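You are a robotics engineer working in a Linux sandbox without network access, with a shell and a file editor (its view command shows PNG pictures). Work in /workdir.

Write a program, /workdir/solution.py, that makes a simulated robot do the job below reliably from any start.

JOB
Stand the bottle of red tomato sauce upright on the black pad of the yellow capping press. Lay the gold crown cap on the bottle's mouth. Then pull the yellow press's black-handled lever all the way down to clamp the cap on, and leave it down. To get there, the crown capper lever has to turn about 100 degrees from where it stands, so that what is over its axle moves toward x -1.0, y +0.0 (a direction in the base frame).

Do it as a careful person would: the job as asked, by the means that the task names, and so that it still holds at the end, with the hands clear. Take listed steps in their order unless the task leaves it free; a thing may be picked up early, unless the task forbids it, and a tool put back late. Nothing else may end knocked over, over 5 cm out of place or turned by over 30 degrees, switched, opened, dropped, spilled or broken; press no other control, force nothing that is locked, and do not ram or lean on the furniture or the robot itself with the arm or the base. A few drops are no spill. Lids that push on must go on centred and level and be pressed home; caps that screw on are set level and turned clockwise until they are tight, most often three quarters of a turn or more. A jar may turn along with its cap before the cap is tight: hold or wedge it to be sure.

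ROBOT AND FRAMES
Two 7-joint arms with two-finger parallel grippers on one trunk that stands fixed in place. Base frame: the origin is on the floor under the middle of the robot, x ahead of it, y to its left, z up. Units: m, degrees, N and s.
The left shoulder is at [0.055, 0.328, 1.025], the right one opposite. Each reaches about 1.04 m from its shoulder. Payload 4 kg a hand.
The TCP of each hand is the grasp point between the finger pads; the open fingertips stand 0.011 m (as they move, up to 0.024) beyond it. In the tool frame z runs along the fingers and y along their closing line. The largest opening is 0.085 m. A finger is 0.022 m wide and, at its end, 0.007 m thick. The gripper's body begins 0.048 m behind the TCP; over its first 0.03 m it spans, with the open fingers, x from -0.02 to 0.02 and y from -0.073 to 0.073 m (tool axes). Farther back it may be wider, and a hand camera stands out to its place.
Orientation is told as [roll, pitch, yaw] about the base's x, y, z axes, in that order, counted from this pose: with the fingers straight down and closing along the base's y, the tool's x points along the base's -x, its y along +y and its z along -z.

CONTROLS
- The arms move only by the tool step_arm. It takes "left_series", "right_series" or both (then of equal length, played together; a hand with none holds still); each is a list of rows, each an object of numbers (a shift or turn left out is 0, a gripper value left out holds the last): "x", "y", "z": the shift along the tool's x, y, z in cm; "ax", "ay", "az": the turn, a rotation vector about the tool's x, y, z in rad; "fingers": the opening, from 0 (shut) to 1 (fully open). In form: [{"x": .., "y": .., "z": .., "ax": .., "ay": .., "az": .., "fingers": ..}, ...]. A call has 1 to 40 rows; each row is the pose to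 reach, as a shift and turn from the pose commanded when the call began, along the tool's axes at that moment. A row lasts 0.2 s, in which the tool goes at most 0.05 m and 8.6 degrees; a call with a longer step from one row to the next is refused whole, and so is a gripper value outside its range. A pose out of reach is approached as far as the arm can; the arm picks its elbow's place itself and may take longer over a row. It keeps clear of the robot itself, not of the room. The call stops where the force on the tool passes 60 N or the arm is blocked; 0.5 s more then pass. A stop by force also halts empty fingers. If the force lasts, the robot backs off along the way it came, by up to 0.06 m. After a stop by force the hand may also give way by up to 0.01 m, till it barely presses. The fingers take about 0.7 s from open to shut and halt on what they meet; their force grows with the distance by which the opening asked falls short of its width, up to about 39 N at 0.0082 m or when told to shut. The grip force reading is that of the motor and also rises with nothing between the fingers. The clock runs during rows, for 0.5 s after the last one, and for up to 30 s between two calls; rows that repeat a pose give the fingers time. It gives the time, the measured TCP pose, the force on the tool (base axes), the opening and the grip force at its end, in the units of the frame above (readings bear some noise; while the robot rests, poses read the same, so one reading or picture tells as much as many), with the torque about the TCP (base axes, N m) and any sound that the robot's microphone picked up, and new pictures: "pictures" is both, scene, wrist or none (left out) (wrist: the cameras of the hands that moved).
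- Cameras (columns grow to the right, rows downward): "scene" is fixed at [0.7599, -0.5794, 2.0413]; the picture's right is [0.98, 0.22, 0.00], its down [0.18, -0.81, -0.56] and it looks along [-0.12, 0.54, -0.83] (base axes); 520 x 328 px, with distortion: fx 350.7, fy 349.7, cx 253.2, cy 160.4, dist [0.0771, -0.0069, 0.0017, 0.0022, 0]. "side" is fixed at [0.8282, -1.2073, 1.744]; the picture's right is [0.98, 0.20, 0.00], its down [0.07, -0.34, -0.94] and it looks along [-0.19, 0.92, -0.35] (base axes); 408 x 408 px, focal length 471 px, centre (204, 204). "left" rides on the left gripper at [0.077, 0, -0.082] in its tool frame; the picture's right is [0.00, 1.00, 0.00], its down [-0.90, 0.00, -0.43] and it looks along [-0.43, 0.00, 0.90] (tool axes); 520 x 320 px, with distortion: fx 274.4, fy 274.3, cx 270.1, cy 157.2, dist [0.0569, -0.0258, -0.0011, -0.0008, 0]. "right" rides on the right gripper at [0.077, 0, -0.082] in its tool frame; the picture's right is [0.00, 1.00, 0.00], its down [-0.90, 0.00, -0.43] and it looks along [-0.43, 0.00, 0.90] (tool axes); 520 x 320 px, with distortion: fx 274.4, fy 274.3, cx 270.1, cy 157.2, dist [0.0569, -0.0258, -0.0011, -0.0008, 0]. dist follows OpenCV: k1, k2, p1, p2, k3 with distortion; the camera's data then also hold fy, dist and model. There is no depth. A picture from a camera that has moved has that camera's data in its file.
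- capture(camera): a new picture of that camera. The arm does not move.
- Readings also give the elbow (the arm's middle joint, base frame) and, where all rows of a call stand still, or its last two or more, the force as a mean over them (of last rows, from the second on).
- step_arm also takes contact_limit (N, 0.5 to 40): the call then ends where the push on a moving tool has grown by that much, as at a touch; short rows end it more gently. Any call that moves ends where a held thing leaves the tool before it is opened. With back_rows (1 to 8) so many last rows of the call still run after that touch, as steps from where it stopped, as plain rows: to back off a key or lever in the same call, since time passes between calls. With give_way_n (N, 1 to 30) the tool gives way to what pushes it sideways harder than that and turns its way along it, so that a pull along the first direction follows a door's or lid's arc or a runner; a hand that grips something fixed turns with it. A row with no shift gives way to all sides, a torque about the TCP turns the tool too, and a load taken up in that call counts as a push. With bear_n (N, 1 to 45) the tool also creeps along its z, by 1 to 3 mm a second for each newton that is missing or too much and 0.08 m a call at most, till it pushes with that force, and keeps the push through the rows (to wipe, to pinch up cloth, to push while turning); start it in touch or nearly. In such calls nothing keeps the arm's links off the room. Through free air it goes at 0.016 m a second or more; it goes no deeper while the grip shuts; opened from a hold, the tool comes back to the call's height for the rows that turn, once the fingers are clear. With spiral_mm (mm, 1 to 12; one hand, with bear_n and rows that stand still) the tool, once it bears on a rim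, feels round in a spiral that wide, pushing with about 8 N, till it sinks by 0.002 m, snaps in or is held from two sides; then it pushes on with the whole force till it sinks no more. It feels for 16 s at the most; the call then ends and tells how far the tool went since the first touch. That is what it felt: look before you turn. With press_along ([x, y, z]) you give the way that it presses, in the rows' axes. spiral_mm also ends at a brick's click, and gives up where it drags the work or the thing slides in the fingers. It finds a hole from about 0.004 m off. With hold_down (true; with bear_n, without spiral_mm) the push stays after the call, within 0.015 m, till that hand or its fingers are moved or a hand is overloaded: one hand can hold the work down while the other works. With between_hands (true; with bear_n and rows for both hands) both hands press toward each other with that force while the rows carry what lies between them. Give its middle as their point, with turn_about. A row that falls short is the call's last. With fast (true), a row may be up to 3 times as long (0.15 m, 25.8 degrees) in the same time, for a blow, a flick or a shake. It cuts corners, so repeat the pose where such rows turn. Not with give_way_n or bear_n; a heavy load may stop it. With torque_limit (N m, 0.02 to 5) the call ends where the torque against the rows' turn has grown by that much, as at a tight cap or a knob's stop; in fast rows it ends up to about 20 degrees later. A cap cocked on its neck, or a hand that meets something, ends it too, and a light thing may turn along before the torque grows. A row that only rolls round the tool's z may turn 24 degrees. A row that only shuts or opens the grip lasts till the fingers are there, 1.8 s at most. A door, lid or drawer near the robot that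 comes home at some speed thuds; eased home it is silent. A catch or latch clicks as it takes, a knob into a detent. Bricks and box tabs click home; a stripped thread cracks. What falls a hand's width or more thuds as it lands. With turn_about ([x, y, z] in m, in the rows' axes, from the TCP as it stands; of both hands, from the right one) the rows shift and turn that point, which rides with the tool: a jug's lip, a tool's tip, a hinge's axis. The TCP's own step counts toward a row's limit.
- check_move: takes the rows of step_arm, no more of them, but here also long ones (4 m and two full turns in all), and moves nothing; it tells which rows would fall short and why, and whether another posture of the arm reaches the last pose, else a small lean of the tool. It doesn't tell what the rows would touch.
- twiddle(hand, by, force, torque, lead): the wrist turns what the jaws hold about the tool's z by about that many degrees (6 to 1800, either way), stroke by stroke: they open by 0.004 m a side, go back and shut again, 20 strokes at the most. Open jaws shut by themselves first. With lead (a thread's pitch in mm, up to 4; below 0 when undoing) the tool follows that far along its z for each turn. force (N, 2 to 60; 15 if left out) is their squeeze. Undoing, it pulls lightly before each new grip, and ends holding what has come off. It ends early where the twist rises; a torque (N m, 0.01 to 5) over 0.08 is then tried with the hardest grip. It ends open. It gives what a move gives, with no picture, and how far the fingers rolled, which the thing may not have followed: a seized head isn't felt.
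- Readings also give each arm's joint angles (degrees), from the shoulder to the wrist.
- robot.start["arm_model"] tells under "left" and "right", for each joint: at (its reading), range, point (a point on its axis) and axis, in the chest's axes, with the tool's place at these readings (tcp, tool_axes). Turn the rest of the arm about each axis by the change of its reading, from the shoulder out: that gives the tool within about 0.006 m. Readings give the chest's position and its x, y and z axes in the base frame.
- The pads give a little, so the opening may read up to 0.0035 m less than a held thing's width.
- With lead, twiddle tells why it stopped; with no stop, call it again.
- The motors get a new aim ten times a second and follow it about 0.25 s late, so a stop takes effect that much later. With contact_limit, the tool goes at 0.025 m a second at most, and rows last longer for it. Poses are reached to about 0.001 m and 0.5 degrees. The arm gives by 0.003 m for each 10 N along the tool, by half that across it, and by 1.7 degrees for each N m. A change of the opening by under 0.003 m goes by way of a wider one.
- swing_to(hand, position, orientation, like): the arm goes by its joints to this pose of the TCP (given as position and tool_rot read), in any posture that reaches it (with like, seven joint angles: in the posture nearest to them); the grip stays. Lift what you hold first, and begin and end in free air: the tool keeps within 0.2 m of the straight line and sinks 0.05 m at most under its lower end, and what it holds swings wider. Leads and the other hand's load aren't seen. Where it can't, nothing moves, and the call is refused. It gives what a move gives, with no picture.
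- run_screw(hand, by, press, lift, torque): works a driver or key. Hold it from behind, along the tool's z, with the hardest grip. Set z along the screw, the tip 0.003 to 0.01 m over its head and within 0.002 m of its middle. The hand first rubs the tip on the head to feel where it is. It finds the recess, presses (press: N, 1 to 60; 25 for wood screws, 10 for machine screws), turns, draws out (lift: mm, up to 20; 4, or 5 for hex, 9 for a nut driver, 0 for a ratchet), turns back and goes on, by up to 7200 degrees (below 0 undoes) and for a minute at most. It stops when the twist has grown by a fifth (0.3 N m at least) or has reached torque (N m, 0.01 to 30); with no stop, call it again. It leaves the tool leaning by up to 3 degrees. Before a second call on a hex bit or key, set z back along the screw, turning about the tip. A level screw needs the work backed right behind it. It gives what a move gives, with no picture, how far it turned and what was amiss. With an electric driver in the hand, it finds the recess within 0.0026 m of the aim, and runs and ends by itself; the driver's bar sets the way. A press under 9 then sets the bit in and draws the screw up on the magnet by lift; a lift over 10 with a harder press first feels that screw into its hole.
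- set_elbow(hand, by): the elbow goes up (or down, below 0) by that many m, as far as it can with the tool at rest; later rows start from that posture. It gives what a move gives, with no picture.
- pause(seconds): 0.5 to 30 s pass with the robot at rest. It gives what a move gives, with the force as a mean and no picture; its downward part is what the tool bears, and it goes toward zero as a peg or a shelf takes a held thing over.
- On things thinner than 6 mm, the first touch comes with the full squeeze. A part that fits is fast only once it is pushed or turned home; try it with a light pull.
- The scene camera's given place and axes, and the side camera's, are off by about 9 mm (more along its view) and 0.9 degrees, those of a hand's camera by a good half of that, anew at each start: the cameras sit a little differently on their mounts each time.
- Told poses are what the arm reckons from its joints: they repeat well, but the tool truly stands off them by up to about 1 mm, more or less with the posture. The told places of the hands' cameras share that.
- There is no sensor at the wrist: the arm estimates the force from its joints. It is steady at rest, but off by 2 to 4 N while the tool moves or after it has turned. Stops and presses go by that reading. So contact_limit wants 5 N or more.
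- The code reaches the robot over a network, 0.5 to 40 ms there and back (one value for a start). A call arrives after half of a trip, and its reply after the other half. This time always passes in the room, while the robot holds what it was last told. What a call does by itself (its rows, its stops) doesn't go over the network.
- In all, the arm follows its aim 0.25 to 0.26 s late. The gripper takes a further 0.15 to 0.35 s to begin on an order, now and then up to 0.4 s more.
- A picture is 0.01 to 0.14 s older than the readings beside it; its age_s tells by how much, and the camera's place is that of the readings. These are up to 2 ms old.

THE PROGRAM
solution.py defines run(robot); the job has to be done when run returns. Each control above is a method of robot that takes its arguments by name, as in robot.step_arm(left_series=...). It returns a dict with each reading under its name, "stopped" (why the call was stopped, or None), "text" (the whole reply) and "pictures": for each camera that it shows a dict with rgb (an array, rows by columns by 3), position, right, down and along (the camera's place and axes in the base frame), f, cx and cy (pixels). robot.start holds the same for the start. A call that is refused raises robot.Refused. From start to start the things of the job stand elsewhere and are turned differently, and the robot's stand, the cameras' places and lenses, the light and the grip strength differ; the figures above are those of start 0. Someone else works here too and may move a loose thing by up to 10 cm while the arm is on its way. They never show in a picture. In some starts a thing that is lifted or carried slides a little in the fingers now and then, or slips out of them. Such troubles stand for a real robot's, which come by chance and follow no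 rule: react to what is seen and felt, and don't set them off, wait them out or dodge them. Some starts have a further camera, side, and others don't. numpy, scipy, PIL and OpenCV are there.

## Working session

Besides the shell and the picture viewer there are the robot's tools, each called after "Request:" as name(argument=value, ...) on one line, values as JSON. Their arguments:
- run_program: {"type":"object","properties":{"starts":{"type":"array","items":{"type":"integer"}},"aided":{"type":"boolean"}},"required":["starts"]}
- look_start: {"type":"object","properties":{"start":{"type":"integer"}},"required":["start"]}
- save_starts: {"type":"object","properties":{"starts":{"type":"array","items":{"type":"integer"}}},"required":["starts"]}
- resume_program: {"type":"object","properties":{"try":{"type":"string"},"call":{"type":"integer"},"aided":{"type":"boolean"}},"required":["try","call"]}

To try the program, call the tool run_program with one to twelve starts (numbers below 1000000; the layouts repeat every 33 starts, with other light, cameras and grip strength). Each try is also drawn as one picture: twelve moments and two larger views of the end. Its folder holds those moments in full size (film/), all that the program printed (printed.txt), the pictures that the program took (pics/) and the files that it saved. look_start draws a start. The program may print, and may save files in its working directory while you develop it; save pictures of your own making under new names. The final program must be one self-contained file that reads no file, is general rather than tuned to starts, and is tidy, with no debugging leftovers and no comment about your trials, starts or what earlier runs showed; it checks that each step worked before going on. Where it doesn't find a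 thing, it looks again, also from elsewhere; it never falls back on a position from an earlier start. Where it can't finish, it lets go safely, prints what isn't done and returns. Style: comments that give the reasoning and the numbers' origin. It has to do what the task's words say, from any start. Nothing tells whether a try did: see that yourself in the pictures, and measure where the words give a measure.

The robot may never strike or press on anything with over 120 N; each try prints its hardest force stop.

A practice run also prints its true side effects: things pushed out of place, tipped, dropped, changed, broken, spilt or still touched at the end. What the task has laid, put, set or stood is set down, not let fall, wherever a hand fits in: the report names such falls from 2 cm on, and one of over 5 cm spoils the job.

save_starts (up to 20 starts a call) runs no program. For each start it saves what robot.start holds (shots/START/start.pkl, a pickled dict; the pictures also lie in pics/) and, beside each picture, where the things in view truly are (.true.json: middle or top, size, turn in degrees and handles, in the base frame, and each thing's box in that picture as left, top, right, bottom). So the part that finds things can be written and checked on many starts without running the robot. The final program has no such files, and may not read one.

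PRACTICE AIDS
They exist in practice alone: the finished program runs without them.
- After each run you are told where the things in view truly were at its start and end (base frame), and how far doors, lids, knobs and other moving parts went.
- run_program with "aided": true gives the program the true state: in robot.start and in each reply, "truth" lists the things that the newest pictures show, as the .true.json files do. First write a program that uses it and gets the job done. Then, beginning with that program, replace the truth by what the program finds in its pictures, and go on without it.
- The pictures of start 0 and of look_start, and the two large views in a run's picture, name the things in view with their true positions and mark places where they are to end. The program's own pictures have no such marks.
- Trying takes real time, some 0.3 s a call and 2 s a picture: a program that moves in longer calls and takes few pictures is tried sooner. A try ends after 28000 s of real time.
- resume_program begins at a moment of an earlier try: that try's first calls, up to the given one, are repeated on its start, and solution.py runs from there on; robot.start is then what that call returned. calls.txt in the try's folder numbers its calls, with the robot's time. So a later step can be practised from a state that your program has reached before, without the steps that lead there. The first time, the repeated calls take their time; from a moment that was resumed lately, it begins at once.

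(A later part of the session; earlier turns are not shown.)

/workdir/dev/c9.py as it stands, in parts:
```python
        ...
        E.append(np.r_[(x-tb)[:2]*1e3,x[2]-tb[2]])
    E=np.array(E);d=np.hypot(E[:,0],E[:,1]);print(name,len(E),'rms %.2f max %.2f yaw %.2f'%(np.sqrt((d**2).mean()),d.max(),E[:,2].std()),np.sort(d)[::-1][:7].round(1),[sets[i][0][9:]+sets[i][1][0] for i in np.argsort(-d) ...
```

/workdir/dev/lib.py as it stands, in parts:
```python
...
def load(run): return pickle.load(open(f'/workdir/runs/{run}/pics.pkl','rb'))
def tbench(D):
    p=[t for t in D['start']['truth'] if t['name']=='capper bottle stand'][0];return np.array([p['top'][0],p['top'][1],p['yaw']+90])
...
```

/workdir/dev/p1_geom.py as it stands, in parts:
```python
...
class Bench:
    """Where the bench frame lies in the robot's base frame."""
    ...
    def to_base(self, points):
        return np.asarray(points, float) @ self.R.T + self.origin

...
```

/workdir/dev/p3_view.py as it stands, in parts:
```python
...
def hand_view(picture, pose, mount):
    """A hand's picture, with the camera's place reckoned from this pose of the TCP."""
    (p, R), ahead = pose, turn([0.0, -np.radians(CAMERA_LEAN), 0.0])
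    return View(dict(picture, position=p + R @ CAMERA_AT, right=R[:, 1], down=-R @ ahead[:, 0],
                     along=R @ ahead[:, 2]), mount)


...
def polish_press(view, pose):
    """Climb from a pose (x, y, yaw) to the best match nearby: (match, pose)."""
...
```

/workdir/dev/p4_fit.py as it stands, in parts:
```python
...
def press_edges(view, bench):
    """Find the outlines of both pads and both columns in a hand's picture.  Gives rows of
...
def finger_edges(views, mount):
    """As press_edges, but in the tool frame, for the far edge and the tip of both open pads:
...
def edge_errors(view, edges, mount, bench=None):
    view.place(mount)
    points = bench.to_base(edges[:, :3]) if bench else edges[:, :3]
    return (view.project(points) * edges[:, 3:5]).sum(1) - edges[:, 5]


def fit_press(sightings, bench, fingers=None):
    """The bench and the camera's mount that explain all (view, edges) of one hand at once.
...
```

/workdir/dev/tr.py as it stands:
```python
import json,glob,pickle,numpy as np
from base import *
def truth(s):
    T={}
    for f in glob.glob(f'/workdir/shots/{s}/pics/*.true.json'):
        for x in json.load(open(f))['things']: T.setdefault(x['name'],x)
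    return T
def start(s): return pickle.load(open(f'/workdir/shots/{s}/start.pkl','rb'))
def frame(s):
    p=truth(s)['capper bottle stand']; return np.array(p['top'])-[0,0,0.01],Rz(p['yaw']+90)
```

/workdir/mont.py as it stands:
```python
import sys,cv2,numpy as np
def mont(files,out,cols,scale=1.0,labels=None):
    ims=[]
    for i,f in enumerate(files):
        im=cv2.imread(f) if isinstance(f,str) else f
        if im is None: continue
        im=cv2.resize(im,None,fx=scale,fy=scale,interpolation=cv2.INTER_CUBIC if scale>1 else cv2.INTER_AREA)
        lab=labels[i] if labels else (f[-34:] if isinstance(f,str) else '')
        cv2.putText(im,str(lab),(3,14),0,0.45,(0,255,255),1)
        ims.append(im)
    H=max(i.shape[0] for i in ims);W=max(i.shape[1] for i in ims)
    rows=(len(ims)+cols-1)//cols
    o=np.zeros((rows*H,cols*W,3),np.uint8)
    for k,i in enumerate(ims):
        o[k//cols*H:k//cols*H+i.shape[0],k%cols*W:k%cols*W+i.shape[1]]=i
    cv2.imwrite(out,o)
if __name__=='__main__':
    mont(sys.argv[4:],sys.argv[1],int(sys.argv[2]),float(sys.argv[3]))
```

```bash
cd /workdir/dev; cat dev_log.py dev_run.py; echo ------; cat j2.py; echo -----; cat c37.py; echo ----; cat lib.py raw.py; ls ../runs | tail -30
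```

```text
# ---- development logging
import pickle,time,traceback,sys
np.set_printoptions(precision=4,suppress=True,linewidth=170)
class Logged:
    def __init__(s,robot):
        s.r=robot;s.start=robot.start;s.Refused=robot.Refused;s.truth={t['name']:t for t in robot.start.get('truth',[])};s.pics=[];s.job=None;s.t=0;s.n=0;s.fresh={}
    def __getattr__(s,name):
        f=getattr(s.r,name)
        def g(**k):
            st=[fr.name for fr in traceback.extract_stack()[:-1]];tag='/'.join(n for n in st if n not in('run','_run_module_as_main','_run_code','w','rf','gr','<module>','main','play','go','g','<lambda>','<genexpr>'))
            s.n+=1
            try: r=f(**k)
            except s.Refused as e:
                print('   REFUSED',name,tag,str(e)[:200]);raise
            s.t=r.get('time_s',s.t)
            if r.get('stopped'): (det if 'as much as was asked' in r['stopped'] else lambda *a:(print(*a),det(*a)))('   STOP #%d t=%.0f'%(s.n,s.t),tag,r['stopped'][:110],[r[a+'_contact_force'] for a in('left','right') if a+'_series' in k])
            snd=[l for l in r.get('text','').split('\n') if 'sound' in l.lower() or 'heard' in l.lower()]
            if snd: det('   SOUND #%d'%s.n,tag,snd)
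            if name=='capture':
                s.fresh={t['name']:t for t in r.get('truth',[])};s.truth.update(s.fresh)
                arm=[a for a in s.job.arms if a.name==k['camera']]
                s.pics.append(dict(tag=tag,n=s.n,cam=k['camera'],pic=r['pictures'][k['camera']],truth=dict(s.fresh),pose=arm[0].pose if arm else None,q=arm[0].q if arm else None,width=arm[0].width if arm else None,mount=arm[0].mount if arm else None,bench=tuple(s.job.bench.pose_xy) if s.job.bench else None))
            return r
        return g
    def dump(s):
        pickle.dump(dict(start=s.start,pics=s.pics),open('pics.pkl','wb'))

# ---- dev: vision-only run that logs errors against truth
import io
DET=open('detail.txt','w')
def det(*a): print(*a,file=DET,flush=True)
def TBench():
    q=LOG.truth.get('capper bottle stand');return q and Bench(q['top'][0],q['top'][1],q['yaw']+90)
def terr(name,place,dz):
    t=LOG.fresh.get(name);B=TBench()
    if t is None or B is None: return 'notruth'
    p=B.to_bench(t['centre'])-dz*UP
    return ('true %s tilt %s'%((p*1e3).round(0),t.get('tilt')))+('' if place is None else ' err %s'%((place-p)*1e3).round(1))
def wrapm(cls,name,show):
    f=getattr(cls,name)
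    def w(self,*a,**k):
        t=time.process_time();r=f(self,*a,**k)
        det('#%d t=%.0f %s %s (%.1fs)'%(LOG.n,LOG.t,name,show(self,r,*a),time.process_time()-t));return r
    setattr(cls,name,w)
def wrapf(name,show):
    f=globals()[name]
    def w(*a,**k):
        r=f(*a,**k);det('      ',name,show(r,*a));return r
    globals()[name]=w
wrapf('fit_bottle',lambda r,*a:'%.2f'%r[0]);wrapf('fit_cap',lambda r,*a:'%.2f %s %s'%(r[0],(r[1]*1e3).round(1),'F' if a[3] else ''));wrapf('spot_bottle',lambda r,*a:'%.2f %s'%(r[0],(r[1]*1e3).round(0)))
wrapf('cap_spots',lambda r,*a:' '.join('%.2f%s'%(m,(p[:2]*1e3).round(0)) for m,p in r));wrapf('press_edges',lambda r,*a:None if r is None else len(r))
wrapm(Job,'measure_bottle',lambda s,r,*a:'%s %s'%(None if r is None else (r*1e3).round(1),terr('sauce bottle',r,0.11)))
wrapm(Job,'measure_cap',lambda s,r,*a:'%s %s %s'%(None if r is None else (r*1e3).round(1),'FLIP' if s.flipped else '',terr('crown cap',r,0.003)))
wrapm(Job,'search_bottle',lambda s,r:terr('sauce bottle',s.bottle,0.11))
_cal=Job.calibrate
def cal(s,a):
    n=len(a.sightings),LOG.n;r=_cal(s,a)
    if n[1]!=LOG.n: det('#%d t=%.0f calibrate %s %s %s n=%d wine %s'%(LOG.n,LOG.t,a.name,r,TBench() and ((s.bench.pose_xy-TBench().pose_xy)*(1e3,1e3,1)).round(1),len(a.sightings),(s.wine[0][[0,1,3,4]]*1e3).round()))
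    return r
Job.calibrate=cal
wrapm(Job,'begin_work',lambda s,r,*a:r and (r[0].name,int(r[1])))
for n in('carry_bottle','slide_cap','turn_cap_over','put_cap_on','pull_lever','press_lever','rise','look_at'):
    if n!='rise': wrapm(Job,n,lambda s,r,*a:'')
wrapm(Job,'approach',lambda s,r,*a:None if r is None else (r*1e3).round(1))
wrapm(Job,'carry_cap',lambda s,r,*a:'%s w=%.4f'%(r,a[0].width))
_an=Push.angle
def an(s,pose):
    a=_an(s,pose)
    if a>96: det('   pressed to %.1f'%a)
    return a
Push.angle=an
_rf=Arm.rest_force
def rf(self):
    f=_rf(self);det('       force',f,self.width);return f
Arm.rest_force=rf
_gr=Arm.grip
def gr(self,o):
    _gr(self,o)
    if o==0: det('       grip',self.width)
Arm.grip=gr
_run=run;_Job=Job
class Job(_Job):
    def __init__(s,r): LOG.job=s;super().__init__(r)
def run(robot):
    global LOG
    LOG=Logged(robot)
    try: _run(LOG);print('calls',LOG.n,'cpu %.0f'%time.process_time())
    except Exception: print(traceback.format_exc()[-700:])
    finally: LOG.dump()
_pl=Arm.play
def pl(self,poses,*a,**k):
    ok=_pl(self,poses,*a,**k)
    if not ok and not self.stopped: print('   MISS #%d'%LOG.n,'short' if self.short else '',((self.pose[0]-poses[-1][0])*1e3).round(),[fr.name for fr in traceback.extract_stack()[-4:-1]])
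    return ok
Arm.play=pl
wrapf('finger_edges',lambda r,*a:r and len(r[1]))
------
from j1 import *
import copy
for run in sys.argv[1:]:
    for cam,(ch,TB,L) in prep(run).items():
        C=[l for l in L if 'calibrate' in l[0]['tag']]
        fg=finger_edges([v for _,v,_ in C],fit_press([(v,e) for _,v,e in C],TB)[1])
        J=[jac(ch,p['q']) for p,_,_ in L];F=L[0][1].focal.copy()
        free=[]
        for p,v,e in L:
            m=least_squares(lambda m:edge_errors(v,e,m,TB),np.zeros(6),x_scale=0.001).x;free.append(np.sqrt((edge_errors(v,e,m,TB)**2).mean()))
        print(run,cam,'free ',np.array(free))
        print('   told cam vs tcp',[ '%.1f/%.2f'%(1e3*np.linalg.norm(np.array(p['pic']['position'])-p['pose'][0]-p['pose'][1]@CAMERA_AT),angle_between(View(p['pic']).told_axes,v.told_axes)) for p,v,e in L])
        for name,mask,cam_pose in(('base','',0),('campose','',1),('z','z',0),('f','f',0),('zf','zf',0),('zf campose','zf',1),('tilt','zt',0)):
            def res(x):
                rows=[]
                for (p,v,e),(Jp,Jr) in zip(L,J):
                    P,R=p['pose'];ah=turn([0,-np.radians(CAMERA_LEAN),0]);pos=P+R@CAMERA_AT;ax=np.array([R[:,1],-R@ah[:,0],R@ah[:,2]]).T
                    if cam_pose: pos=np.array(p['pic']['position']);ax=Rotation.from_matrix(np.array([p['pic'][k] for k in('right','down','along')]).T).as_matrix()
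                    T=turn(Jr@x[9:16]);v.told_position=P+Jp@x[9:16]+T@(pos-P);v.told_axes=T@ax;v.focal=F*(1+x[17])
                    B=Bench(*x[:3]);B.origin[2]+=x[16];B.R=turn([x[18],x[19],0])@B.R
                    rows.append(edge_errors(v,e,x[3:9],B))
                return rows
            sd=np.array([0.01 if 'z' in mask else 1e-7,0.02 if 'f' in mask else 1e-7]+[0.02 if 't' in mask else 1e-7]*2)
            f=lambda x:np.concatenate(res(x)+([3*edge_errors(*fg,x[3:9])] if fg else [])+[0.3*x[3:9]/MOUNT_SPREAD,x[9:16]/0.005,x[16:]/sd])
            x=least_squares(f,np.r_[TB.pose_xy,np.zeros(17)],loss='soft_l1',f_scale=0.4,x_scale=np.r_[0.001,0.001,0.2,np.full(17,0.001)]).x
            print('   %-10s'%name,np.array([np.sqrt((r**2).mean()) for r in res(x)]),(x[:3]-TB.pose_xy)*(1e3,1e3,1),np.degrees(x[9:16]),x[16:]*1e3)
-----
from raw import *
R=lambda s:['%03d_right'%int(x) for x in s.split()]
run='033_start204';B,m=rawcal(run,R('3 7 12 18 41 51 59 64 69'),np.array([0.56,-0.686,270.]))
for n in R('116 136'):
    v=View(rawpic(run,n),m);s=spot_bottle(v,B);print(n,s,[(round(a,2),b*1e3) for a,b in(fit_bottle(v,B,p) for p in(np.array([0,0,0.01]),s[1]))])
v=View(rawpic(run,'143_right'),m)
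for near in((0,0),(0,0.002),(-0.002,0.002),(0.001,0.004)): print([(round(a,2),b*1e3) for a,b in(fit_cap(v,B,np.array(near+(0.23,)),f) for f in(0,1))])
print('true bottle',B.to_bench([0.564,-0.684,0.87])*1e3,'cap',B.to_bench([0.564,-0.687,1.09])*1e3)
run='033_start222';B,m=rawcal(run,R('5 9 15 20 33 37 40 49'),np.array([0.736,-0.04,0.]))
for n in R('108 131 151 154 169 184 202 204 219 250'):
    v=View(rawpic(run,n),m);s=spot_bottle(v,B);print(n,s,[(round(a,2),b*1e3) for a,b in(fit_bottle(v,B,p) for p in(np.array([0.001,0.001,0.01]),s[1]))])
----
import sys,pickle,time,glob,os
for f in ('p0_head','p1_geom','p3_view','p4_fit','p4b_things'): exec(open('/workdir/dev/'+f+'.py').read())
sys.path.insert(0,'/workdir')
from mont import mont
np.set_printoptions(precision=2,suppress=True,linewidth=170)
def load(run): return pickle.load(open(f'/workdir/runs/{run}/pics.pkl','rb'))
def tbench(D):
    p=[t for t in D['start']['truth'] if t['name']=='capper bottle stand'][0];return np.array([p['top'][0],p['top'][1],p['yaw']+90])
def calib(D,cam,off=(0.02,-0.01,3),verbose=False):
    B=Bench(*(tbench(D)+off));S=[];m=None
    for p in D['pics']:
        if 'calibrate' in p['tag'] and p['cam']==cam:
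            v=View(p['pic']);match,pose=polish_press(v,B.pose_xy);e=press_edges(v,Bench(*pose))
            if e is not None: S.append((v,e));B,m=fit_press(S,B);err=0
            if verbose: print('  ',p['n'],'%.2f'%match,e is not None and len(e),(B.pose_xy-tbench(D))*(1e3,1e3,1),m[:3]*1e3,np.degrees(m[3:]),'%.2f'%err)
    return B,m
RUNS=['010_start1','010_start6','010_start22','010_start30','009_start25','009_start31']
def wrap(degrees): return (degrees + 180.0) % 360.0 - 180.0
from lib import *
import json
def rawpic(run,name):
    d=json.load(open(f'/workdir/runs/{run}/pics/{name}.json'));d['rgb']=cv2.imread(f'/workdir/runs/{run}/pics/{name}.png')[...,::-1].copy();return d
def rawcal(run,names,pose):
    B=Bench(*pose);S=[]
    for n in names:
        v=View(rawpic(run,n));m,p=polish_press(v,B.pose_xy);e=press_edges(v,Bench(*p))
        if e is not None: S.append((v,e))
    f=finger_edges([v for v,_ in S],fit_press(S,B)[1]);B2,m=fit_press(S,B,f)
    print('cal',len(S),f is not None,(B2.pose_xy-pose)*(1e3,1e3,1),m[:3]*1e3,np.degrees(m[3:]));return B2,m
025_start2
025_start7
026_start109
026_start121
026_start122
026_start124
026_start130
026_start131
027_start121
028_start121
029_start121
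030_start121
031_start121
032_start3
032_start5
033_start200
033_start201
033_start204
033_start209
033_start214
033_start216
033_start220
033_start222
033_start227
033_start228
034_start204
035_start204
036_start204
036_start222
036_start228
```

```bash
cd /workdir/dev; cat j1.py; timeout 500 python3 j1.py 036_start204 036_start222 036_start228 2>&1 | tail -60; cat h1.py | head -60
```

```text
from lib import *
def prep(run):
    D=load(run);S=D['start'];out={}
    for cam in('left','right'):
        P=[p for p in D['pics'] if p['cam']==cam]
        if not P: continue
        ch=Chain(S['arm_model'][cam],S['chest position'],S['chest axes']);TB=Bench(*tbench(D));L=[]
        for p in P:
            v=hand_view(p['pic'],p['pose'],None);m,pose=polish_press(v,TB.pose_xy)
            e=press_edges(v,Bench(*pose)) if 'calibrate' in p['tag'] else press_edges(hand_view(p['pic'],p['pose'],p['mount']),TB)
            if e is not None: L.append((p,v,e))
        out[cam]=ch,TB,L
    return out
def jac(ch,q):
    p,R,pts,ax=ch.forward(q[None]);return np.cross(ax[0],p[0]-pts[0]).T,ax[0].T
def fit(ch,TB,L,fingers,sd,verbose=True):
    J=[jac(ch,p['q']) for p,_,_ in L]
    def res(x,items=None):
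        rows=[]
        for (p,v,e),(Jp,Jr) in zip(*(items or (L,J))):
            P,R=p['pose'];P=P+Jp@x[9:];R=turn(Jr@x[9:])@R;ah=turn([0,-np.radians(CAMERA_LEAN),0])
            v.told_position=P+R@CAMERA_AT;v.told_axes=np.array([R[:,1],-R@ah[:,0],R@ah[:,2]]).T
            rows.append(edge_errors(v,e,x[3:9],Bench(*x[:3])))
        return rows
    f=lambda x:np.concatenate(res(x)+([3*edge_errors(*fingers,x[3:9])] if fingers else [])+[0.3*x[3:9]/MOUNT_SPREAD,x[9:]/sd])
    x=least_squares(f,np.r_[TB.pose_xy,np.zeros(13)],loss='soft_l1',f_scale=0.4,x_scale=np.r_[0.001,0.001,0.2,np.full(13,0.001)]).x
    return x,res
if __name__=='__main__':
  for run in sys.argv[1:]:
    for cam,(ch,TB,L) in prep(run).items():
        C=[l for l in L if 'calibrate' in l[0]['tag']];O=[l for l in L if 'calibrate' not in l[0]['tag']]
        fg=finger_edges([v for _,v,_ in C],fit_press([(v,e) for _,v,e in C],TB)[1])
        for name,T,sd in(('none',C,1e-6),('cal',C,0.005),('all',L,0.005)):
            x,res=fit(ch,TB,T,fg,sd);rms=lambda I:' '.join('%.2f'%np.sqrt((r**2).mean()) for r in res(x,(I,[jac(ch,p['q']) for p,_,_ in I])))
            print(run,cam,name,(x[:3]-TB.pose_xy)*(1e3,1e3,1),np.degrees(x[9:]),'\n     ',rms(C),'|',rms(O))
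036_start204 right none [-1.94  0.9  -1.14] [-0.  0.  0.  0.  0.  0. -0.] 
      1.07 0.46 1.12 1.74 3.48 1.75 2.03 1.72 | 1.28
036_start204 right cal [-1.86 -0.98 -0.35] [ 0.11  0.29 -0.   -0.21  0.33  0.41 -0.55] 
      0.30 0.32 0.31 0.30 0.69 0.65 1.04 0.44 | 0.31
036_start204 right all [-1.98 -1.13 -0.36] [ 0.1   0.29  0.01 -0.21  0.33  0.41 -0.54] 
      0.31 0.32 0.31 0.30 0.69 0.65 1.05 0.44 | 0.29
036_start222 right none [ 0.13 -0.06  0.07] [ 0.  0. -0.  0. -0.  0. -0.] 
      0.32 0.32 0.35 0.31 1.00 0.75 0.97 0.78 | 0.37 0.37
036_start222 right cal [-0.98  0.12 -0.05] [-0.    0.05 -0.04  0.   -0.06  0.04 -0.05] 
      0.27 0.30 0.36 0.34 1.04 0.64 0.79 0.68 | 0.56 0.48
036_start222 right all [-0.48  0.05  0.01] [-0.    0.01 -0.01  0.01 -0.05  0.02 -0.03] 
      0.26 0.29 0.31 0.33 1.03 0.71 0.83 0.75 | 0.38 0.36
036_start228 left none [-1.26  1.74 -0.27] [-0.  0. -0. -0.  0.  0.  0.] 
      0.32 0.68 0.45 0.54 | 0.96 0.68 0.67 0.53 1.02
036_start228 left cal [-0.32 -0.06 -0.17] [ 0.   -0.04 -0.15  0.02  0.25  0.04 -0.09] 
      0.31 0.55 0.40 0.42 | 0.82 0.89 1.20 1.21 0.65
036_start228 left all [ 0.06  0.72 -0.1 ] [ 0.01 -0.   -0.06 -0.07  0.12  0.06  0.  ] 
      0.32 0.60 0.43 0.44 | 0.68 0.43 0.39 0.44 0.49
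036_start228 right none [-0.23 -0.07 -0.25] [ 0.  0. -0.  0.  0. -0. -0.] 
      0.41 0.45 0.37 0.46 0.63 1.59 0.74 0.60 | 0.99 1.42
036_start228 right cal [-1.39  0.39 -0.44] [ 0.04  0.09  0.02 -0.   -0.01 -0.   -0.51] 
      0.42 0.48 0.42 0.49 0.60 1.52 0.56 0.53 | 1.55 1.52
036_start228 right all [-1.04  2.07 -0.16] [ 0.07  0.02 -0.08 -0.05 -0.02  0.01 -0.27] 
      0.41 0.48 0.45 0.46 0.56 1.71 0.58 0.59 | 0.53 1.38
# kinematics-only harness: runs the planning of all steps with made-up perception
import sys,time
for f in ('p0_head','p1_geom','p3_view','p4_fit','p4b_things','p2_arm','p5_ways','p6_job'): exec(open('/workdir/dev/'+f+'.py').read())
import tr
np.set_printoptions(precision=3,suppress=True,linewidth=170)
class Fake:
    class Refused(Exception): pass
    def __init__(s,st):
        s.start=tr.start(st);S=s.start;s.ch={n:Chain(S['arm_model'][n],S['chest position'],S['chest axes']) for n in('left','right')}
        s.q={n:np.radians(S[n+'_joint angles']) for n in s.ch};s.w={n:0.085 for n in s.ch};s.calls=0;s.hook=None
    def reply(s,stopped=None):
        r={'stopped':stopped};s.calls+=1
        for n in s.ch:
            p,R,_,_=s.ch[n].forward(s.q[n][None])
            with warnings.catch_warnings():
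                warnings.simplefilter('ignore');e=Rotation.from_matrix(R[0]@TOOL_DOWN).as_euler('xyz',degrees=True)
            r.update({n+'_position':p[0],n+'_tool_rot':e,n+'_joint angles':np.degrees(s.q[n]),n+'_grip_width':s.w[n],n+'_contact_force':np.zeros(3)})
        return r
    def swing_to(s,hand,position,orientation,like): s.q[hand]=np.radians(like);return s.reply()
    def pause(s,seconds): return s.reply()
    def step_arm(s,**k):
        n='left' if 'left_series' in k else 'right';c=s.ch[n];p,R,_,_=c.forward(s.q[n][None]);p,R=p[0],R[0]
        for r in k[n+'_series']:
            P=p+R@np.array([r['x'],r['y'],r['z']])/100;Q=R@turn([r['ax'],r['ay'],r['az']])
            s.q[n]=c.solve(s.q[n][None],P[None],Q[None],5,damping=0.003)[0][0]
            if 'fingers' in r: s.w[n]=r['fingers']*0.085
        return s.reply()
def mk(st,err=(0,0,0)):
    r=Fake(st);J=Job(r);T=tr.truth(st);p=T['capper bottle stand'];TB=Bench(p['top'][0],p['top'][1],p['yaw']+90)
    b=TB.to_bench(T['sauce bottle']['centre'])*(1,1,0);c=TB.to_bench(T['crown cap']['centre'])*(1,1,0)
    J.bench=Bench(*(TB.pose_xy+err));g=globals()
    Arm.look=lambda s:'view';g['polish_press']=lambda v,p:(1,p);g['press_edges']=lambda v,b:1;g['fit_press']=lambda S,b:(TB,np.zeros(6))
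    W={22:(0.32,0.315),3:(0.28,0.315),25:(0.3,0.315),31:(0.18,0.315)}.get(st)
    g['spot_wine']=lambda v,b:WINE_CORNER if W is None else np.array([(W[0]-.01,W[1]-.012,0),(W[0]+.01,W[1]+.008,0)])
    return J,b,c,TB
def desc(J,begun,j=(2,-2)):
    if not begun: return ' ---- NONE ----'
    st=begun[2];return ' %s %4.0f %4.0f'%(begun[0].name[0],*[wrap(heading(st[k][1][:,2])-J.bench.pose_xy[2]) for k in j])
def caldesc(J):
    return ' '.join('%s%d'%(a.name[0],len(a.sightings)) for a in J.arms)
if __name__=='__main__':
  rng=np.random.default_rng(0)
  for st in map(int,sys.argv[1:]):
    t=time.time();J,b,c,TB=mk(st,rng.normal(size=3)*(0.02,0.02,1.5) if st!=16 else (0.025,0.042,0));o='%2d'%st
    arms=sorted(J.arms,key=lambda arm:np.linalg.norm(arm.shoulder-J.bench.origin))
    D=[];Arm.look=lambda s:D.append('%s%.0f'%(s.name[0],100*np.linalg.norm(s.pose[0]+s.pose[1]@CAMERA_AT-TB.to_base([0,0.08,0.03])))) or 'v'
    if not any(J.calibrate(a) for a in arms): print(o,'NO CAL');continue
    o+=' look' if J.look_at(b+0.08*UP,0.45) else ' NOLOOK';D[-1]='L'
    J.bottle=b
    g=J.begin_work(lambda bench:bottle_ways(bench,b),J.room(bottle=False),MAX_OPENING,0.004);o+=' B'+desc(J,g)
    if g: g[0].go(*g[2][1:])
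    J.bottle=ON_PAD;J.done=1
    o+=' look' if J.look_at(c+0.006*UP,0.24) else ' NOLOOK';D[-1]='L'
    for _ in range(4):
      g=J.begin_work(lambda bench:cap_ways(bench,c,J.mouth()),J.cap_room(),CAP_OPENING,0.002);o+=' C'+desc(J,g)
      if g: g[0].go(*g[2][1:],g[2][-2]);break
      bl=J.room()
      g=J.begin_work(lambda bench:[w for w in cap_sliding_ways(bench,c,bl) if J.arms[0].hand_gap(w[1][:1],bl,CAP_OPENING)>0.002],bl,0.0,0.001);o+=' S'+desc(J,g)
      if not g: break
      g[0].go(*g[2][1:]);e=g[2][2];c=standing(TB.to_bench(e[0]+e[1]@np.array([0,0,0.0243])));o+=str((c[:2]*1e3).round())+' gap %.1f'%(1e3*g[0].hand_gap(g[2],bl,0))
```

```bash
cd /workdir/runs; cat 036_start204/detail.txt | grep -v force | head -90; ls 036_start204 033_start204
```

```text
       press_edges 241
       press_edges 321
       press_edges 277
       press_edges 259
       finger_edges 48
#15 t=23 calibrate right True [  -1.5    1.9 -360.3] n=4 wine [188. 405.   8. 100.]
       spot_bottle 0.55 [-123. -258.    0.]
       spot_bottle 0.96 [-133. -266.    0.]
       spot_bottle 0.27 [-167. -223.    0.]
       spot_bottle 0.31 [277. -24.   0.]
       spot_bottle 0.28 [348. 354.   0.]
       spot_bottle 0.31 [301. -69.   0.]
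#25 t=44 begin_work ('right', 184) (1.1s)
#26 t=44 look_at  (1.2s)
       spot_bottle 0.82 [-121. -252.    0.]
#26 t=44 search_bottle true [-121. -264.   -0.] tilt 0 err [ 0.5 12.3  0. ] (1.9s)
       press_edges 206
       press_edges 260
       press_edges None
       press_edges 199
       press_edges None
       press_edges None
       press_edges 300
       finger_edges 48
#63 t=107 calibrate right True [  -1.9    0.9 -361.1] n=8 wine [188. 408.   8. 102.]
#67 t=119 begin_work ('right', 226) (3.6s)
       spot_bottle 0.97 [-105. -270.    0.]
       fit_bottle 0.81
       fit_bottle 0.81
#68 t=119 measure_bottle [-115.8 -266.5    0. ] true [-121. -264.   -0.] tilt 0 err [ 5.2 -2.5  0. ] (0.2s)
#69 t=120 approach None (0.2s)
#71 t=123 begin_work ('right', 212) (1.3s)
       spot_bottle 0.95 [-118. -268.    0.]
       fit_bottle 0.74
       fit_bottle 0.73
#72 t=123 measure_bottle [-116.1 -265.3    0. ] true [-121. -264.   -0.] tilt 0 err [ 4.9 -1.3  0. ] (0.2s)
       spot_bottle 0.98 [-111. -274.    0.]
       fit_bottle 0.59
       fit_bottle 0.59
#74 t=126 measure_bottle [-116.  -266.2    0. ] true [-121. -264.   -0.] tilt 0 err [ 5.  -2.2  0. ] (0.2s)
#75 t=128 approach [0.3 0.1 0. ] (0.4s)
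       grip 0.0612
       spot_bottle 0.99 [ 5. -4. 10.]
       fit_bottle 0.79
       fit_bottle 0.78
#109 t=167 measure_bottle [-0.1  1.  10. ] true [-2. -1. 10.] tilt 0 err [1.9 2.  0. ] (0.2s)
#109 t=167 carry_bottle  (0.3s)
       cap_spots 0.22[86. 36.] 0.22[ 98. -28.]
       cap_spots 0.51[-134.  -60.] 0.33[-74.  16.] 0.29[-30.  68.]
       cap_spots 0.65[-130.  -52.] 0.31[174. 404.] 0.28[218. 492.]
       cap_spots 0.57[-130.  -56.] 0.36[178. 392.] 0.34[182. 300.]
       cap_spots 0.64[-130.  -60.] 0.35[222. 476.] 0.34[178. 300.]
       cap_spots 0.49[-130.  -60.] 0.39[170. 484.] 0.36[174. 296.]
#114 t=173 begin_work ('right', 100) (0.5s)
#115 t=173 look_at  (0.6s)
       fit_cap 0.60 [-127.3  -61.2    0.6] 
       fit_cap 0.44 [-131.   -61.1    0.3] F
#115 t=173 measure_cap [-127.3  -61.2    0. ]  true [-130.  -62.    0.] tilt 0 err [ 2.7  0.8 -0. ] (0.1s)
#118 t=179 begin_work ('right', 89) (1.3s)
       fit_cap 0.76 [-128.7  -62.4   -0.5] 
       fit_cap 0.32 [-135.1  -62.8   -0.7] F
#119 t=179 measure_cap [-128.7  -62.4    0. ]  true [-130.  -62.    0.] tilt 0 err [ 1.3 -0.4 -0. ] (0.0s)
       fit_cap 0.89 [-128.7  -63.3    0.2] 
       fit_cap -0.04 [-121.7  -64.2   -2. ] F
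#121 t=180 measure_cap [-128.7  -63.3    0. ]  true [-130.  -62.    0.] tilt 0 err [ 1.3 -1.3 -0. ] (0.1s)
#122 t=182 approach [-2.   1.5  0. ] (0.1s)
       grip 0.0312
#126 t=186 carry_cap True w=0.0308 (0.0s)
#127 t=187 carry_cap True w=0.0308 (0.0s)
       spot_bottle 0.88 [10. -5. 10.]
       fit_bottle 0.61
       fit_bottle 0.60
#128 t=187 measure_bottle [-1.6 -0.8 10. ] true [-2. -1. 10.] tilt 0 err [0.4 0.2 0. ] (0.2s)
#130 t=191 carry_cap True w=0.0308 (0.0s)
       fit_cap 0.71 [  4.1   1.7 230. ] 
       fit_cap 0.08 [-11.1  -0.1 228.1] F
#134 t=195 measure_cap [  4.1   1.7 230. ]  true [  1.   0. 230.] tilt 0 err [3.1 1.7 0. ] (0.1s)
#135 t=197 put_cap_on  (0.3s)
#139 t=206 begin_work ('right', 6) (0.8s)
       grip 0.0296
       grip 0.0296
#148 t=225 pull_lever  (0.8s)
       grip 0.0
#154 t=235 begin_work ('right', 16) (0.2s)
       grip 0.0
   pressed to 104.1
#158 t=248 press_lever  (0.2s)
033_start204:
calls.txt
film
film.png
pics
printed.txt
solution.py

036_start204:
calls.txt
detail.txt
film
film.png
pics
pics.pkl
printed.txt
solution.py
```

```bash
cd /workdir/dev; cat > j3.py <<'E'
from lib import *
import re
for f in sorted(glob.glob('/workdir/runs/*/pics.pkl')):
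    run=f.split('/')[-2]
    if int(run[:3])<17: continue
    try: D=load(run);TB=Bench(*tbench(D))
    except Exception as e: continue
    for cam in('left','right'):
        S=[]
        for p in D['pics']:
            if p['cam']==cam and 'calibrate' in p['tag']:
                v=hand_view(p['pic'],p['pose'],None);m,pose=polish_press(v,TB.pose_xy);e=press_edges(v,Bench(*pose))
                if e is not None: S.append((v,e))
        if len(S)<4: continue
        fg=finger_edges([v for v,_ in S],fit_press(S,TB)[1]);B,m=fit_press(S,TB,fg)
        r=[np.sqrt((edge_errors(v,e,m,B)**2).mean()) for v,e in S]
        print(run,cam,len(S),'rms %.2f max %.2f'%(np.sqrt(np.mean(np.square(r))),max(r)),(((B.pose_xy-TB.pose_xy+180)%360-180)*(1e3,1e3,1)).round(1),flush=True)
E
timeout 570 python3 j3.py
```

```text
017_start22 left 8 rms 0.63 max 1.21 [-0.2  0.  -0.2]
018_start22 left 8 rms 0.60 max 1.22 [-0.1  0.1 -0.2]
018_start22 right 4 rms 0.60 max 0.72 [-1.5  0.6 -0.3]
019_start10 left 9 rms 0.85 max 2.27 [-0.4  0.6 -0.1]
019_start10 right 8 rms 0.63 max 1.10 [ 0.   0.  -0.1]
019_start16 right 8 rms 0.58 max 1.11 [-0.6 -0.1 -0.2]
019_start21 left 4 rms 0.50 max 0.67 [ 0.7  0.9 -0.1]
019_start21 right 8 rms 0.73 max 1.53 [0.1 0.1 0.1]
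019_start22 left 8 rms 0.72 max 1.28 [-0.  -0.  -0.2]
019_start23 left 8 rms 0.67 max 1.19 [ 0.5 -0.4 -0.3]
019_start24 right 8 rms 0.87 max 1.97 [0.4 0.1 0.1]
019_start25 left 4 rms 0.74 max 1.02 [-2.3  1.6 -0.5]
019_start25 right 7 rms 0.61 max 1.18 [-0.4 -0.  -0.1]
019_start31 left 4 rms 0.41 max 0.46 [ 2.2 -0.   0.1]
019_start31 right 8 rms 1.78 max 4.81 [0.6 0.  0.1]
020_start26 left 4 rms 0.73 max 1.14 [-0.6  3.4 -0.4]
020_start26 right 8 rms 1.17 max 2.63 [ 0.3 -0.6 -0.1]
020_start27 right 8 rms 0.61 max 1.05 [-0.  -0.4 -0.1]
020_start28 left 4 rms 0.32 max 0.35 [ 0.3  0.2 -0.2]
020_start28 right 8 rms 0.62 max 0.80 [ 0.3  1.  -0.2]
020_start29 left 9 rms 0.53 max 0.81 [-0.5  0.5 -0.1]
020_start30 left 4 rms 0.44 max 0.62 [-0.5  0.2 -0.1]
020_start30 right 7 rms 0.64 max 0.92 [-0.9 -0.9 -0.6]
020_start32 left 8 rms 0.55 max 0.84 [ 0.1  0.8 -0.2]
020_start58 left 4 rms 0.55 max 0.72 [-2.3  2.  -0.5]
020_start58 right 8 rms 0.73 max 1.15 [-0.9  0.5 -0.2]
020_start64 left 4 rms 0.38 max 0.43 [-2.3 -1.6 -0.5]
020_start64 right 8 rms 0.58 max 0.80 [1.6 0.  0.1]
021_start32 left 8 rms 0.58 max 0.81 [ 0.1  0.8 -0.1]
024_start0 left 4 rms 5.55 max 11.07 [-1.4  0.5 -0.4]
024_start0 right 8 rms 0.51 max 0.83 [-0.1 -0.3 -0.1]
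024_start16 right 8 rms 0.74 max 1.53 [-1.  -0.  -0.1]
024_start2 left 8 rms 0.61 max 1.12 [ 0.  -0.2 -0. ]
025_start16 right 8 rms 0.68 max 1.42 [-0.8  0.1 -0.1]
025_start18 left 4 rms 0.51 max 0.69 [ 0.1 -0.6 -0. ]
025_start18 right 7 rms 0.51 max 0.66 [-0.2  0.  -0.1]
025_start2 left 9 rms 0.49 max 0.71 [ 0.1  0.1 -0. ]
025_start7 left 4 rms 0.38 max 0.41 [2.  0.5 0. ]
025_start7 right 8 rms 0.56 max 0.82 [-1.9  0.9 -0.4]
027_start121 left 8 rms 0.53 max 0.78 [-0.6  0.1 -0.2]
030_start121 left 8 rms 0.36 max 0.49 [-0.5 -0.1 -0.1]
031_start121 left 7 rms 0.35 max 0.40 [-0.4  0.1 -0.1]
032_start3 left 4 rms 0.44 max 0.54 [-0.  -0.5  0.1]
032_start3 right 9 rms 2.77 max 8.00 [-0.1 -0.5 -0.3]
032_start5 left 8 rms 1.84 max 5.03 [ 1.1  0.6 -0. ]
036_start204 right 8 rms 1.87 max 3.48 [-1.9  0.9 -1.1]
036_start222 right 8 rms 0.67 max 1.00 [ 0.1 -0.1  0.1]
036_start228 left 4 rms 0.52 max 0.68 [-1.3  1.7 -0.3]
036_start228 right 8 rms 0.75 max 1.59 [-0.2 -0.1 -0.2]
```

```bash
cd /workdir/dev; cat > j4.py <<'E'
from lib import *
for run,cam in(('019_start31','right'),('024_start0','left'),('032_start3','right'),('032_start5','left'),('020_start26','right'),('019_start10','left'),('036_start204','right')):
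    D=load(run);TB=Bench(*tbench(D));S=[];P=[]
    for p in D['pics']:
        if p['cam']==cam and 'calibrate' in p['tag']:
            v=hand_view(p['pic'],p['pose'],None);m,pose=polish_press(v,TB.pose_xy);e=press_edges(v,Bench(*pose))
            if e is not None: S.append((v,e));P.append(p)
    fg=finger_edges([v for v,_ in S],fit_press(S,TB)[1]);B,m=fit_press(S,TB,fg)
    print(run,cam,fg is not None)
    for (v,e),p in zip(S,P):
        r=np.sqrt((edge_errors(v,e,m,B)**2).mean())
        x=least_squares(lambda k:edge_errors(v,e,k,TB),m,x_scale=0.001).x;f=np.sqrt((edge_errors(v,e,x,TB)**2).mean())
        R=p['pose'][1]
        print('  n=%d edges %d rms %.2f free %.2f'%(p['n'],len(e),r,f),'dmount',(x-m)[:3]*1e3,np.degrees((x-m)[3:]),'age %.2f'%p['pic'].get('age_s',-1),'xz %.2f'%R[2,0],'dist %.2f'%np.linalg.norm(v.position-TB.to_base([0,0.08,0.03])))
E
timeout 570 python3 j4.py
```

```text
019_start31 right True
  n=7 edges 239 rms 0.35 free 0.26 dmount [-0.74 -2.47  1.42] [-0.14  0.08 -0.07] age 0.09 xz -0.38 dist 0.53
  n=11 edges 281 rms 0.30 free 0.27 dmount [-0.83  1.05  0.68] [ 0.05  0.04 -0.07] age 0.09 xz 0.36 dist 0.44
  n=16 edges 333 rms 0.32 free 0.30 dmount [ 1.63 -0.06  1.3 ] [-0.01 -0.14  0.01] age 0.10 xz 0.37 dist 0.44
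  n=23 edges 224 rms 0.32 free 0.25 dmount [1.03 2.69 1.86] [ 0.25 -0.1  -0.09] age 0.07 xz 0.84 dist 0.52
  n=41 edges 270 rms 0.76 free 0.34 dmount [ 5.94 -2.7   4.13] [-0.37 -0.97 -0.11] age 0.09 xz 0.31 dist 0.25
  n=45 edges 128 rms 4.81 free 0.32 dmount [16.42 10.13 12.42] [ 1.56 -3.38  0.79] age 0.08 xz 0.84 dist 0.24
  n=51 edges 194 rms 0.94 free 0.34 dmount [-8.4   6.93  4.38] [ 1.24  1.52 -0.02] age 0.08 xz 0.36 dist 0.25
  n=55 edges 230 rms 0.67 free 0.34 dmount [-5.24 -2.54  3.24] [-0.33  0.91  0.19] age 0.10 xz -0.54 dist 0.25
024_start0 left True
  n=111 edges 178 rms 0.70 free 0.31 dmount [ 1.56 -5.07  2.76] [-0.82 -0.35 -0.34] age 0.04 xz 0.22 dist 0.25
  n=114 edges 150 rms 0.40 free 0.26 dmount [ 3.07 -1.69 -0.24] [-0.26 -0.38 -0.26] age 0.02 xz 0.84 dist 0.25
  n=118 edges 209 rms 0.35 free 0.25 dmount [-0.78  1.16  0.23] [ 0.04  0.13 -0.33] age 0.04 xz -0.54 dist 0.25
  n=125 edges 157 rms 11.07 free 0.28 dmount [-11.42  26.31 -12.13] [3.53 0.93 3.72] age 0.02 xz 0.31 dist 0.27
032_start3 right True
  n=4 edges 235 rms 0.44 free 0.38 dmount [ 0.63 -0.09 -3.03] [-0.04  0.07 -0.16] age 0.03 xz -0.38 dist 0.55
  n=7 edges 317 rms 0.43 free 0.38 dmount [2.5  0.27 1.47] [-0.05 -0.37 -0.23] age 0.02 xz 0.37 dist 0.44
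  n=12 edges 265 rms 0.40 free 0.34 dmount [-1.87  4.98  2.2 ] [ 0.65  0.21 -0.31] age 0.03 xz 0.84 dist 0.44
  n=16 edges 270 rms 0.44 free 0.33 dmount [-2.15 -0.58  0.27] [ 0.03  0.26 -0.27] age 0.03 xz 0.37 dist 0.44
  n=24 edges 229 rms 1.11 free 0.39 dmount [-2.69  2.96  2.67] [0.63 0.4  0.08] age 0.03 xz 0.23 dist 0.24
  n=28 edges 152 rms 8.00 free 0.31 dmount [22.9   0.72  9.75] [-0.76 -5.34  2.95] age 0.02 xz 0.94 dist 0.24
  n=32 edges 228 rms 1.51 free 0.37 dmount [ 2.19 -4.58  3.73] [-0.94 -0.37  0.12] age 0.02 xz 0.23 dist 0.24
  n=36 edges 196 rms 0.73 free 0.39 dmount [-0.27 -4.56  3.85] [-0.84  0.01 -0.64] age 0.03 xz -0.53 dist 0.24
  n=41 edges 269 rms 0.41 free 0.37 dmount [ 1.5  -0.81 -0.33] [-0.28 -0.4  -0.16] age 0.02 xz 0.99 dist 0.25
032_start5 left True
  n=3 edges 173 rms 0.41 free 0.26 dmount [-2.88  3.05 -1.73] [ 0.3   0.19 -0.23] age 0.03 xz -0.38 dist 0.59
  n=7 edges 266 rms 0.47 free 0.28 dmount [-1.03  3.    1.17] [0.19 0.03 0.03] age 0.03 xz 0.84 dist 0.44
  n=11 edges 321 rms 0.39 free 0.30 dmount [2.81 0.47 1.66] [-0.07 -0.15  0.03] age 0.02 xz 0.37 dist 0.45
  n=17 edges 271 rms 0.31 free 0.28 dmount [-0.56 -1.24 -0.23] [-0.03  0.22 -0.  ] age 0.02 xz 0.36 dist 0.45
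  n=28 edges 261 rms 0.58 free 0.39 dmount [3.05 0.51 0.87] [-0.13 -0.59  0.11] age 0.04 xz 0.99 dist 0.26
  n=31 edges 258 rms 0.52 free 0.32 dmount [ 0.92  1.17 -0.6 ] [ 0.2  -0.24 -0.01] age 0.04 xz 0.23 dist 0.26
  n=35 edges 213 rms 0.79 free 0.38 dmount [-5.11 -2.49  2.66] [-0.26  0.88  0.24] age 0.03 xz -0.54 dist 0.26
  n=38 edges 158 rms 5.03 free 0.32 dmount [  7.15 -14.63   5.28] [-2.73 -1.05  0.34] age 0.02 xz 0.36 dist 0.25
020_start26 right True
  n=6 edges 212 rms 0.29 free 0.25 dmount [ 0.2  -3.45  0.73] [-0.26  0.05 -0.07] age 0.08 xz -0.38 dist 0.55
  n=10 edges 270 rms 0.56 free 0.32 dmount [-0.4  -0.16 -0.59] [ 0.14 -0.15  0.01] age 0.09 xz 0.36 dist 0.44
  n=15 edges 331 rms 0.41 free 0.28 dmount [2.78 1.   0.98] [ 0.   -0.38 -0.11] age 0.09 xz 0.37 dist 0.45
  n=22 edges 232 rms 0.54 free 0.23 dmount [ 1.01 -0.25 -0.72] [-0.09 -0.13  0.12] age 0.11 xz 0.99 dist 0.53
  n=33 edges 173 rms 2.63 free 0.30 dmount [ -7.53 -12.8   -6.33] [-2.29  1.2  -0.1 ] age 0.09 xz 0.94 dist 0.26
  n=37 edges 254 rms 0.98 free 0.34 dmount [-4.24  4.59  2.97] [0.87 0.54 0.08] age 0.08 xz 0.23 dist 0.25
  n=42 edges 208 rms 0.77 free 0.34 dmount [-1.58 -3.88  4.26] [-0.55  0.41  0.01] age 0.10 xz -0.54 dist 0.25
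  n=46 edges 290 rms 1.30 free 0.38 dmount [ 5.87 -3.09  4.64] [-0.63 -0.96 -0.01] age 0.11 xz 0.23 dist 0.25
019_start10 left True
  n=3 edges 213 rms 0.35 free 0.29 dmount [-2.1   2.   -0.67] [ 0.17  0.14 -0.01] age 0.03 xz -0.38 dist 0.54
  n=7 edges 278 rms 0.44 free 0.30 dmount [-0.12  2.02  0.57] [0.17 0.12 0.04] age 0.03 xz 0.84 dist 0.43
  n=11 edges 309 rms 0.51 free 0.32 dmount [ 1.73 -0.35  0.39] [-0.07 -0.12  0.06] age 0.03 xz 0.31 dist 0.42
  n=16 edges 321 rms 0.47 free 0.31 dmount [ 0.9   0.73 -0.79] [ 0.08 -0.16 -0.02] age 0.05 xz 0.22 dist 0.43
  n=136 edges 178 rms 0.35 free 0.28 dmount [-0.39  1.14  0.15] [ 0.19 -0.05 -0.13] age 0.04 xz -0.54 dist 0.23
  n=150 edges 141 rms 2.27 free 0.34 dmount [12.15 -1.69  6.08] [-0.49 -2.16  0.25] age 0.04 xz 0.84 dist 0.23
  n=156 edges 228 rms 0.48 free 0.28 dmount [2.27 0.37 1.84] [-0.11 -0.34  0.07] age 0.04 xz 0.99 dist 0.29
  n=159 edges 265 rms 0.32 free 0.29 dmount [-0.19  1.64  0.64] [ 0.15  0.   -0.05] age 0.04 xz 0.23 dist 0.29
  n=164 edges 298 rms 0.38 free 0.28 dmount [ 0.16 -1.86  0.55] [-0.23  0.06  0.05] age 0.03 xz 0.23 dist 0.29
036_start204 right True
  n=3 edges 238 rms 1.07 free 0.29 dmount [-1.59 -3.49  1.83] [-0.01  0.27 -0.74] age 0.09 xz -0.38 dist 0.55
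  n=6 edges 321 rms 0.46 free 0.28 dmount [-0.45 -0.61  0.44] [-0.26  0.02 -0.91] age 0.11 xz 0.37 dist 0.44
  n=10 edges 276 rms 1.12 free 0.27 dmount [-0.89  1.35  2.17] [ 0.57  0.16 -0.84] age 0.12 xz 0.84 dist 0.44
  n=15 edges 260 rms 1.74 free 0.27 dmount [ 0.76 -0.95  0.68] [-0.2   0.51 -0.86] age 0.10 xz 0.36 dist 0.44
  n=32 edges 207 rms 3.48 free 0.35 dmount [-0.64 -5.61  6.94] [-0.22  0.67 -1.19] age 0.10 xz -0.54 dist 0.25
  n=39 edges 260 rms 1.75 free 0.34 dmount [ 3.34 -0.75  7.21] [-0.56 -0.35 -1.28] age 0.09 xz 0.23 dist 0.25
  n=49 edges 197 rms 2.03 free 0.32 dmount [-10.83   3.41   8.61] [ 0.52  1.9  -1.38] age 0.11 xz 0.37 dist 0.25
  n=63 edges 299 rms 1.72 free 0.36 dmount [-0.4  -0.05 -1.75] [ 0.28 -0.66 -0.88] age 0.12 xz 0.99 dist 0.26
```

```bash
cd /workdir/runs; grep -H "measure_cap \[.* 230\. *\]" */detail.txt | sed 's/detail.txt:#[0-9]* t=[0-9]* measure_cap//; s/tilt [0-9]*//; s/(0.[0-9]s)//' | cut -c1-110; head -5 036_start204/calls.txt | cut -c1-300
```

```text
014_start0/ [  4.2  -0.3 230. ]  true [  3.   0. 230.]  err [ 1.2 -0.3  0. ] 
015_start1/ [ -0.3   1.3 230. ]  true [  4.   2. 230.]  err [-3.8 -0.8  0. ] 
015_start2/ [ -0.   -1.1 230. ]  true [ -1.  -1. 230.]  err [ 1.  -0.1  0. ] 
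015_start3/ [  0.4   1.5 230. ]  true [  0.   2. 230.]  err [ 0.4 -0.5  0. ] 
015_start4/ [  1.4  -0.2 230. ]  true [  2.  -1. 230.]  err [-0.6  0.8  0. ] 
015_start5/ [  1.2  -3.6 230. ]  true [  2.  -4. 230.]  err [-0.8  0.4  0. ] 
015_start6/ [  4.7  -0.4 230. ]  true [  2.   0. 230.]  err [ 2.7 -0.4  0. ] 
015_start6/ [51.6 57.1 10. ]  true [  2.   0. 230.]  err [  49.6   57.1 -220. ] 
015_start7/ [ -0.   -0.1 230. ]  true [  2.   2. 230.]  err [-2.2 -2.2  0. ] 
015_start8/ [  3.5  -1.9 230. ]  true [  4.  -2. 230.]  err [-0.5  0.1  0. ] 
016_start11/ [ -0.2   0.  230. ]  true [  1.   2. 230.]  err [-1.2 -2.   0. ] 
016_start12/ [ -1.6  -1.3 230. ]  true [  1.  -1. 230.]  err [-3.   0.1  0. ] 
016_start13/ [  0.6   2.  230. ]  true [ -1.   2. 230.]  err [ 1.3 -0.1  0. ] 
016_start14/ [ -9.8  -5.3 230. ]  true [ -1.  -3. 230.]  err [-8.4 -2.5  0. ] 
016_start14/ [ -1.2  -2.1 230. ]  true [ -1.  -3. 230.]  err [0.2 0.7 0. ] 
016_start14/ [ -2.   -2.3 230. ]  true [ -1.  -3. 230.]  err [-0.6  0.5  0. ] 
016_start14/ [  1.9  -1.3 230. ]  true [  3.  -1. 230.]  err [-1.   0.1  0. ] 
016_start15/ [ -0.8  -0.7 230. ]  true [ -1.   1. 230.]  err [-0.1 -1.4  0. ] 
016_start17/ [ -0.4  -0.2 230. ]  true [ -1.  -1. 230.]  err [0.6 0.8 0. ] 
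016_start18/ [  2.3   0.3 230. ]  true [  3.   1. 230.]  err [-0.7 -0.7  0. ] 
016_start19/ [  1.5   0.4 230. ]  true [  1.   0. 230.]  err [0.1 0.4 0. ] 
016_start20/ [  0.5   1.4 230. ]  true [ -1.   0. 230.]  err [1.5 1.4 0. ] 
016_start9/ [  1.9   1.8 230. ]  true [  1.   1. 230.]  err [0.5 0.3 0. ] 
019_start10/ [  0.2   0.9 230. ]  true [  0.   1. 230.]  err [ 0.2 -0.1  0. ] 
019_start16/ [  0.8  -0.  230. ]  true [  0.   0. 230.]  err [ 0.8 -0.   0. ] 
019_start21/ [  1.1  -0.5 230. ]  true [  0.   0. 230.]  err [ 1.1 -0.5  0. ] 
019_start22/ [  1.1  -0.2 230. ]  true [  0.   0. 230.]  err [ 1.1 -0.2  0. ] 
019_start23/ [ -0.3  -0.8 230. ]  true [ -2.  -2. 230.]  err [1.7 1.2 0. ] 
019_start24/ [  2.8  -0.  230. ]  true [  0.   0. 230.]  err [ 2.8 -0.   0. ] 
019_start25/ [ -0.8  -1.2 230. ]  true [  1.  -1. 230.]  err [-1.5 -0.5  0. ] 
019_start31/ [  0.5   0.9 230. ]  true [ -1.   1. 230.]  err [1.2 0.2 0. ] 
020_start26/ [  1.1  -0.3 230. ]  true [ -1.   1. 230.]  err [ 1.8 -1.   0. ] 
020_start27/ [  4.2   0.  230. ]  true [ -1.  -0. 230.]  err [5.2 0.  0. ] 
020_start28/ [ -1.3   0.3 230. ]  true [ -2.  -1. 230.]  err [0.9 1.  0. ] 
020_start29/ [  0.5  -0.5 230. ]  true [  0.   0. 230.]  err [ 0.5 -0.5  0. ] 
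020_start30/ [  2.4   1.5 230. ]  true [ -1.   1. 230.]  err [3.1 0.8 0. ] 
020_start32/ [  0.3   0.8 230. ]  true [  0.   0. 230.]  err [0.3 0.8 0. ] 
020_start58/ [ -2.2  -1.2 230. ]  true [ -4.  -1. 230.]  err [ 1.3 -0.5  0. ] 
020_start64/ [  1.5   1.  230. ]  true [  0.   0. 230.]  err [1.5 1.  0. ] 
025_start16/ [  1.9   0.2 230. ]  true [ -1.  -0. 230.]  err [2.9 0.2 0. ] 
025_start18/ [  2.1  -0.4 230. ]  true [  0.  -1. 230.]  err [2.1 0.6 0. ] 
025_start2/ [ -0.1   0.6 230. ]  true [  0.   0. 230.]  err [-0.1  0.6  0. ] 
025_start7/ [  0.7  -0.5 230. ]  true [ -1.  -1. 230.]  err [1.4 0.2 0. ] 
027_start121/ [  0.6  -0.7 230. ]  true [  1.  -1. 230.]  err [-0.4  0.3  0. ] 
031_start121/ [  0.6   0.9 230. ]  true [  0.   1. 230.]  err [ 0.6 -0.1  0. ] 
032_start3/ [  0.2  -0.5 230. ]  true [  0.  -1. 230.]  err [0.2 0.5 0. ] 
032_start5/ [ -0.8   1.2 230. ]  true [  0.   2. 230.]  err [-0.8 -0.8  0. ] 
036_start204/ [  4.1   1.7 230. ]  true [  1.   0. 230.]  err [3.1 1.7 0. ] 
036_start222/ [  0.2  -0.2 230. ]  true [  1.   1. 230.]  err [-0.8 -1.2  0. ] 
036_start228/ [  1.2   1.1 230. ]  true [ -2.   1. 230.]  err [3.3 0.4 0. ] 
1 3.3 s swing_to
2 4.0 s step_arm
3 4.0 s capture
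4 8.0 s swing_to
5 8.7 s step_arm
```

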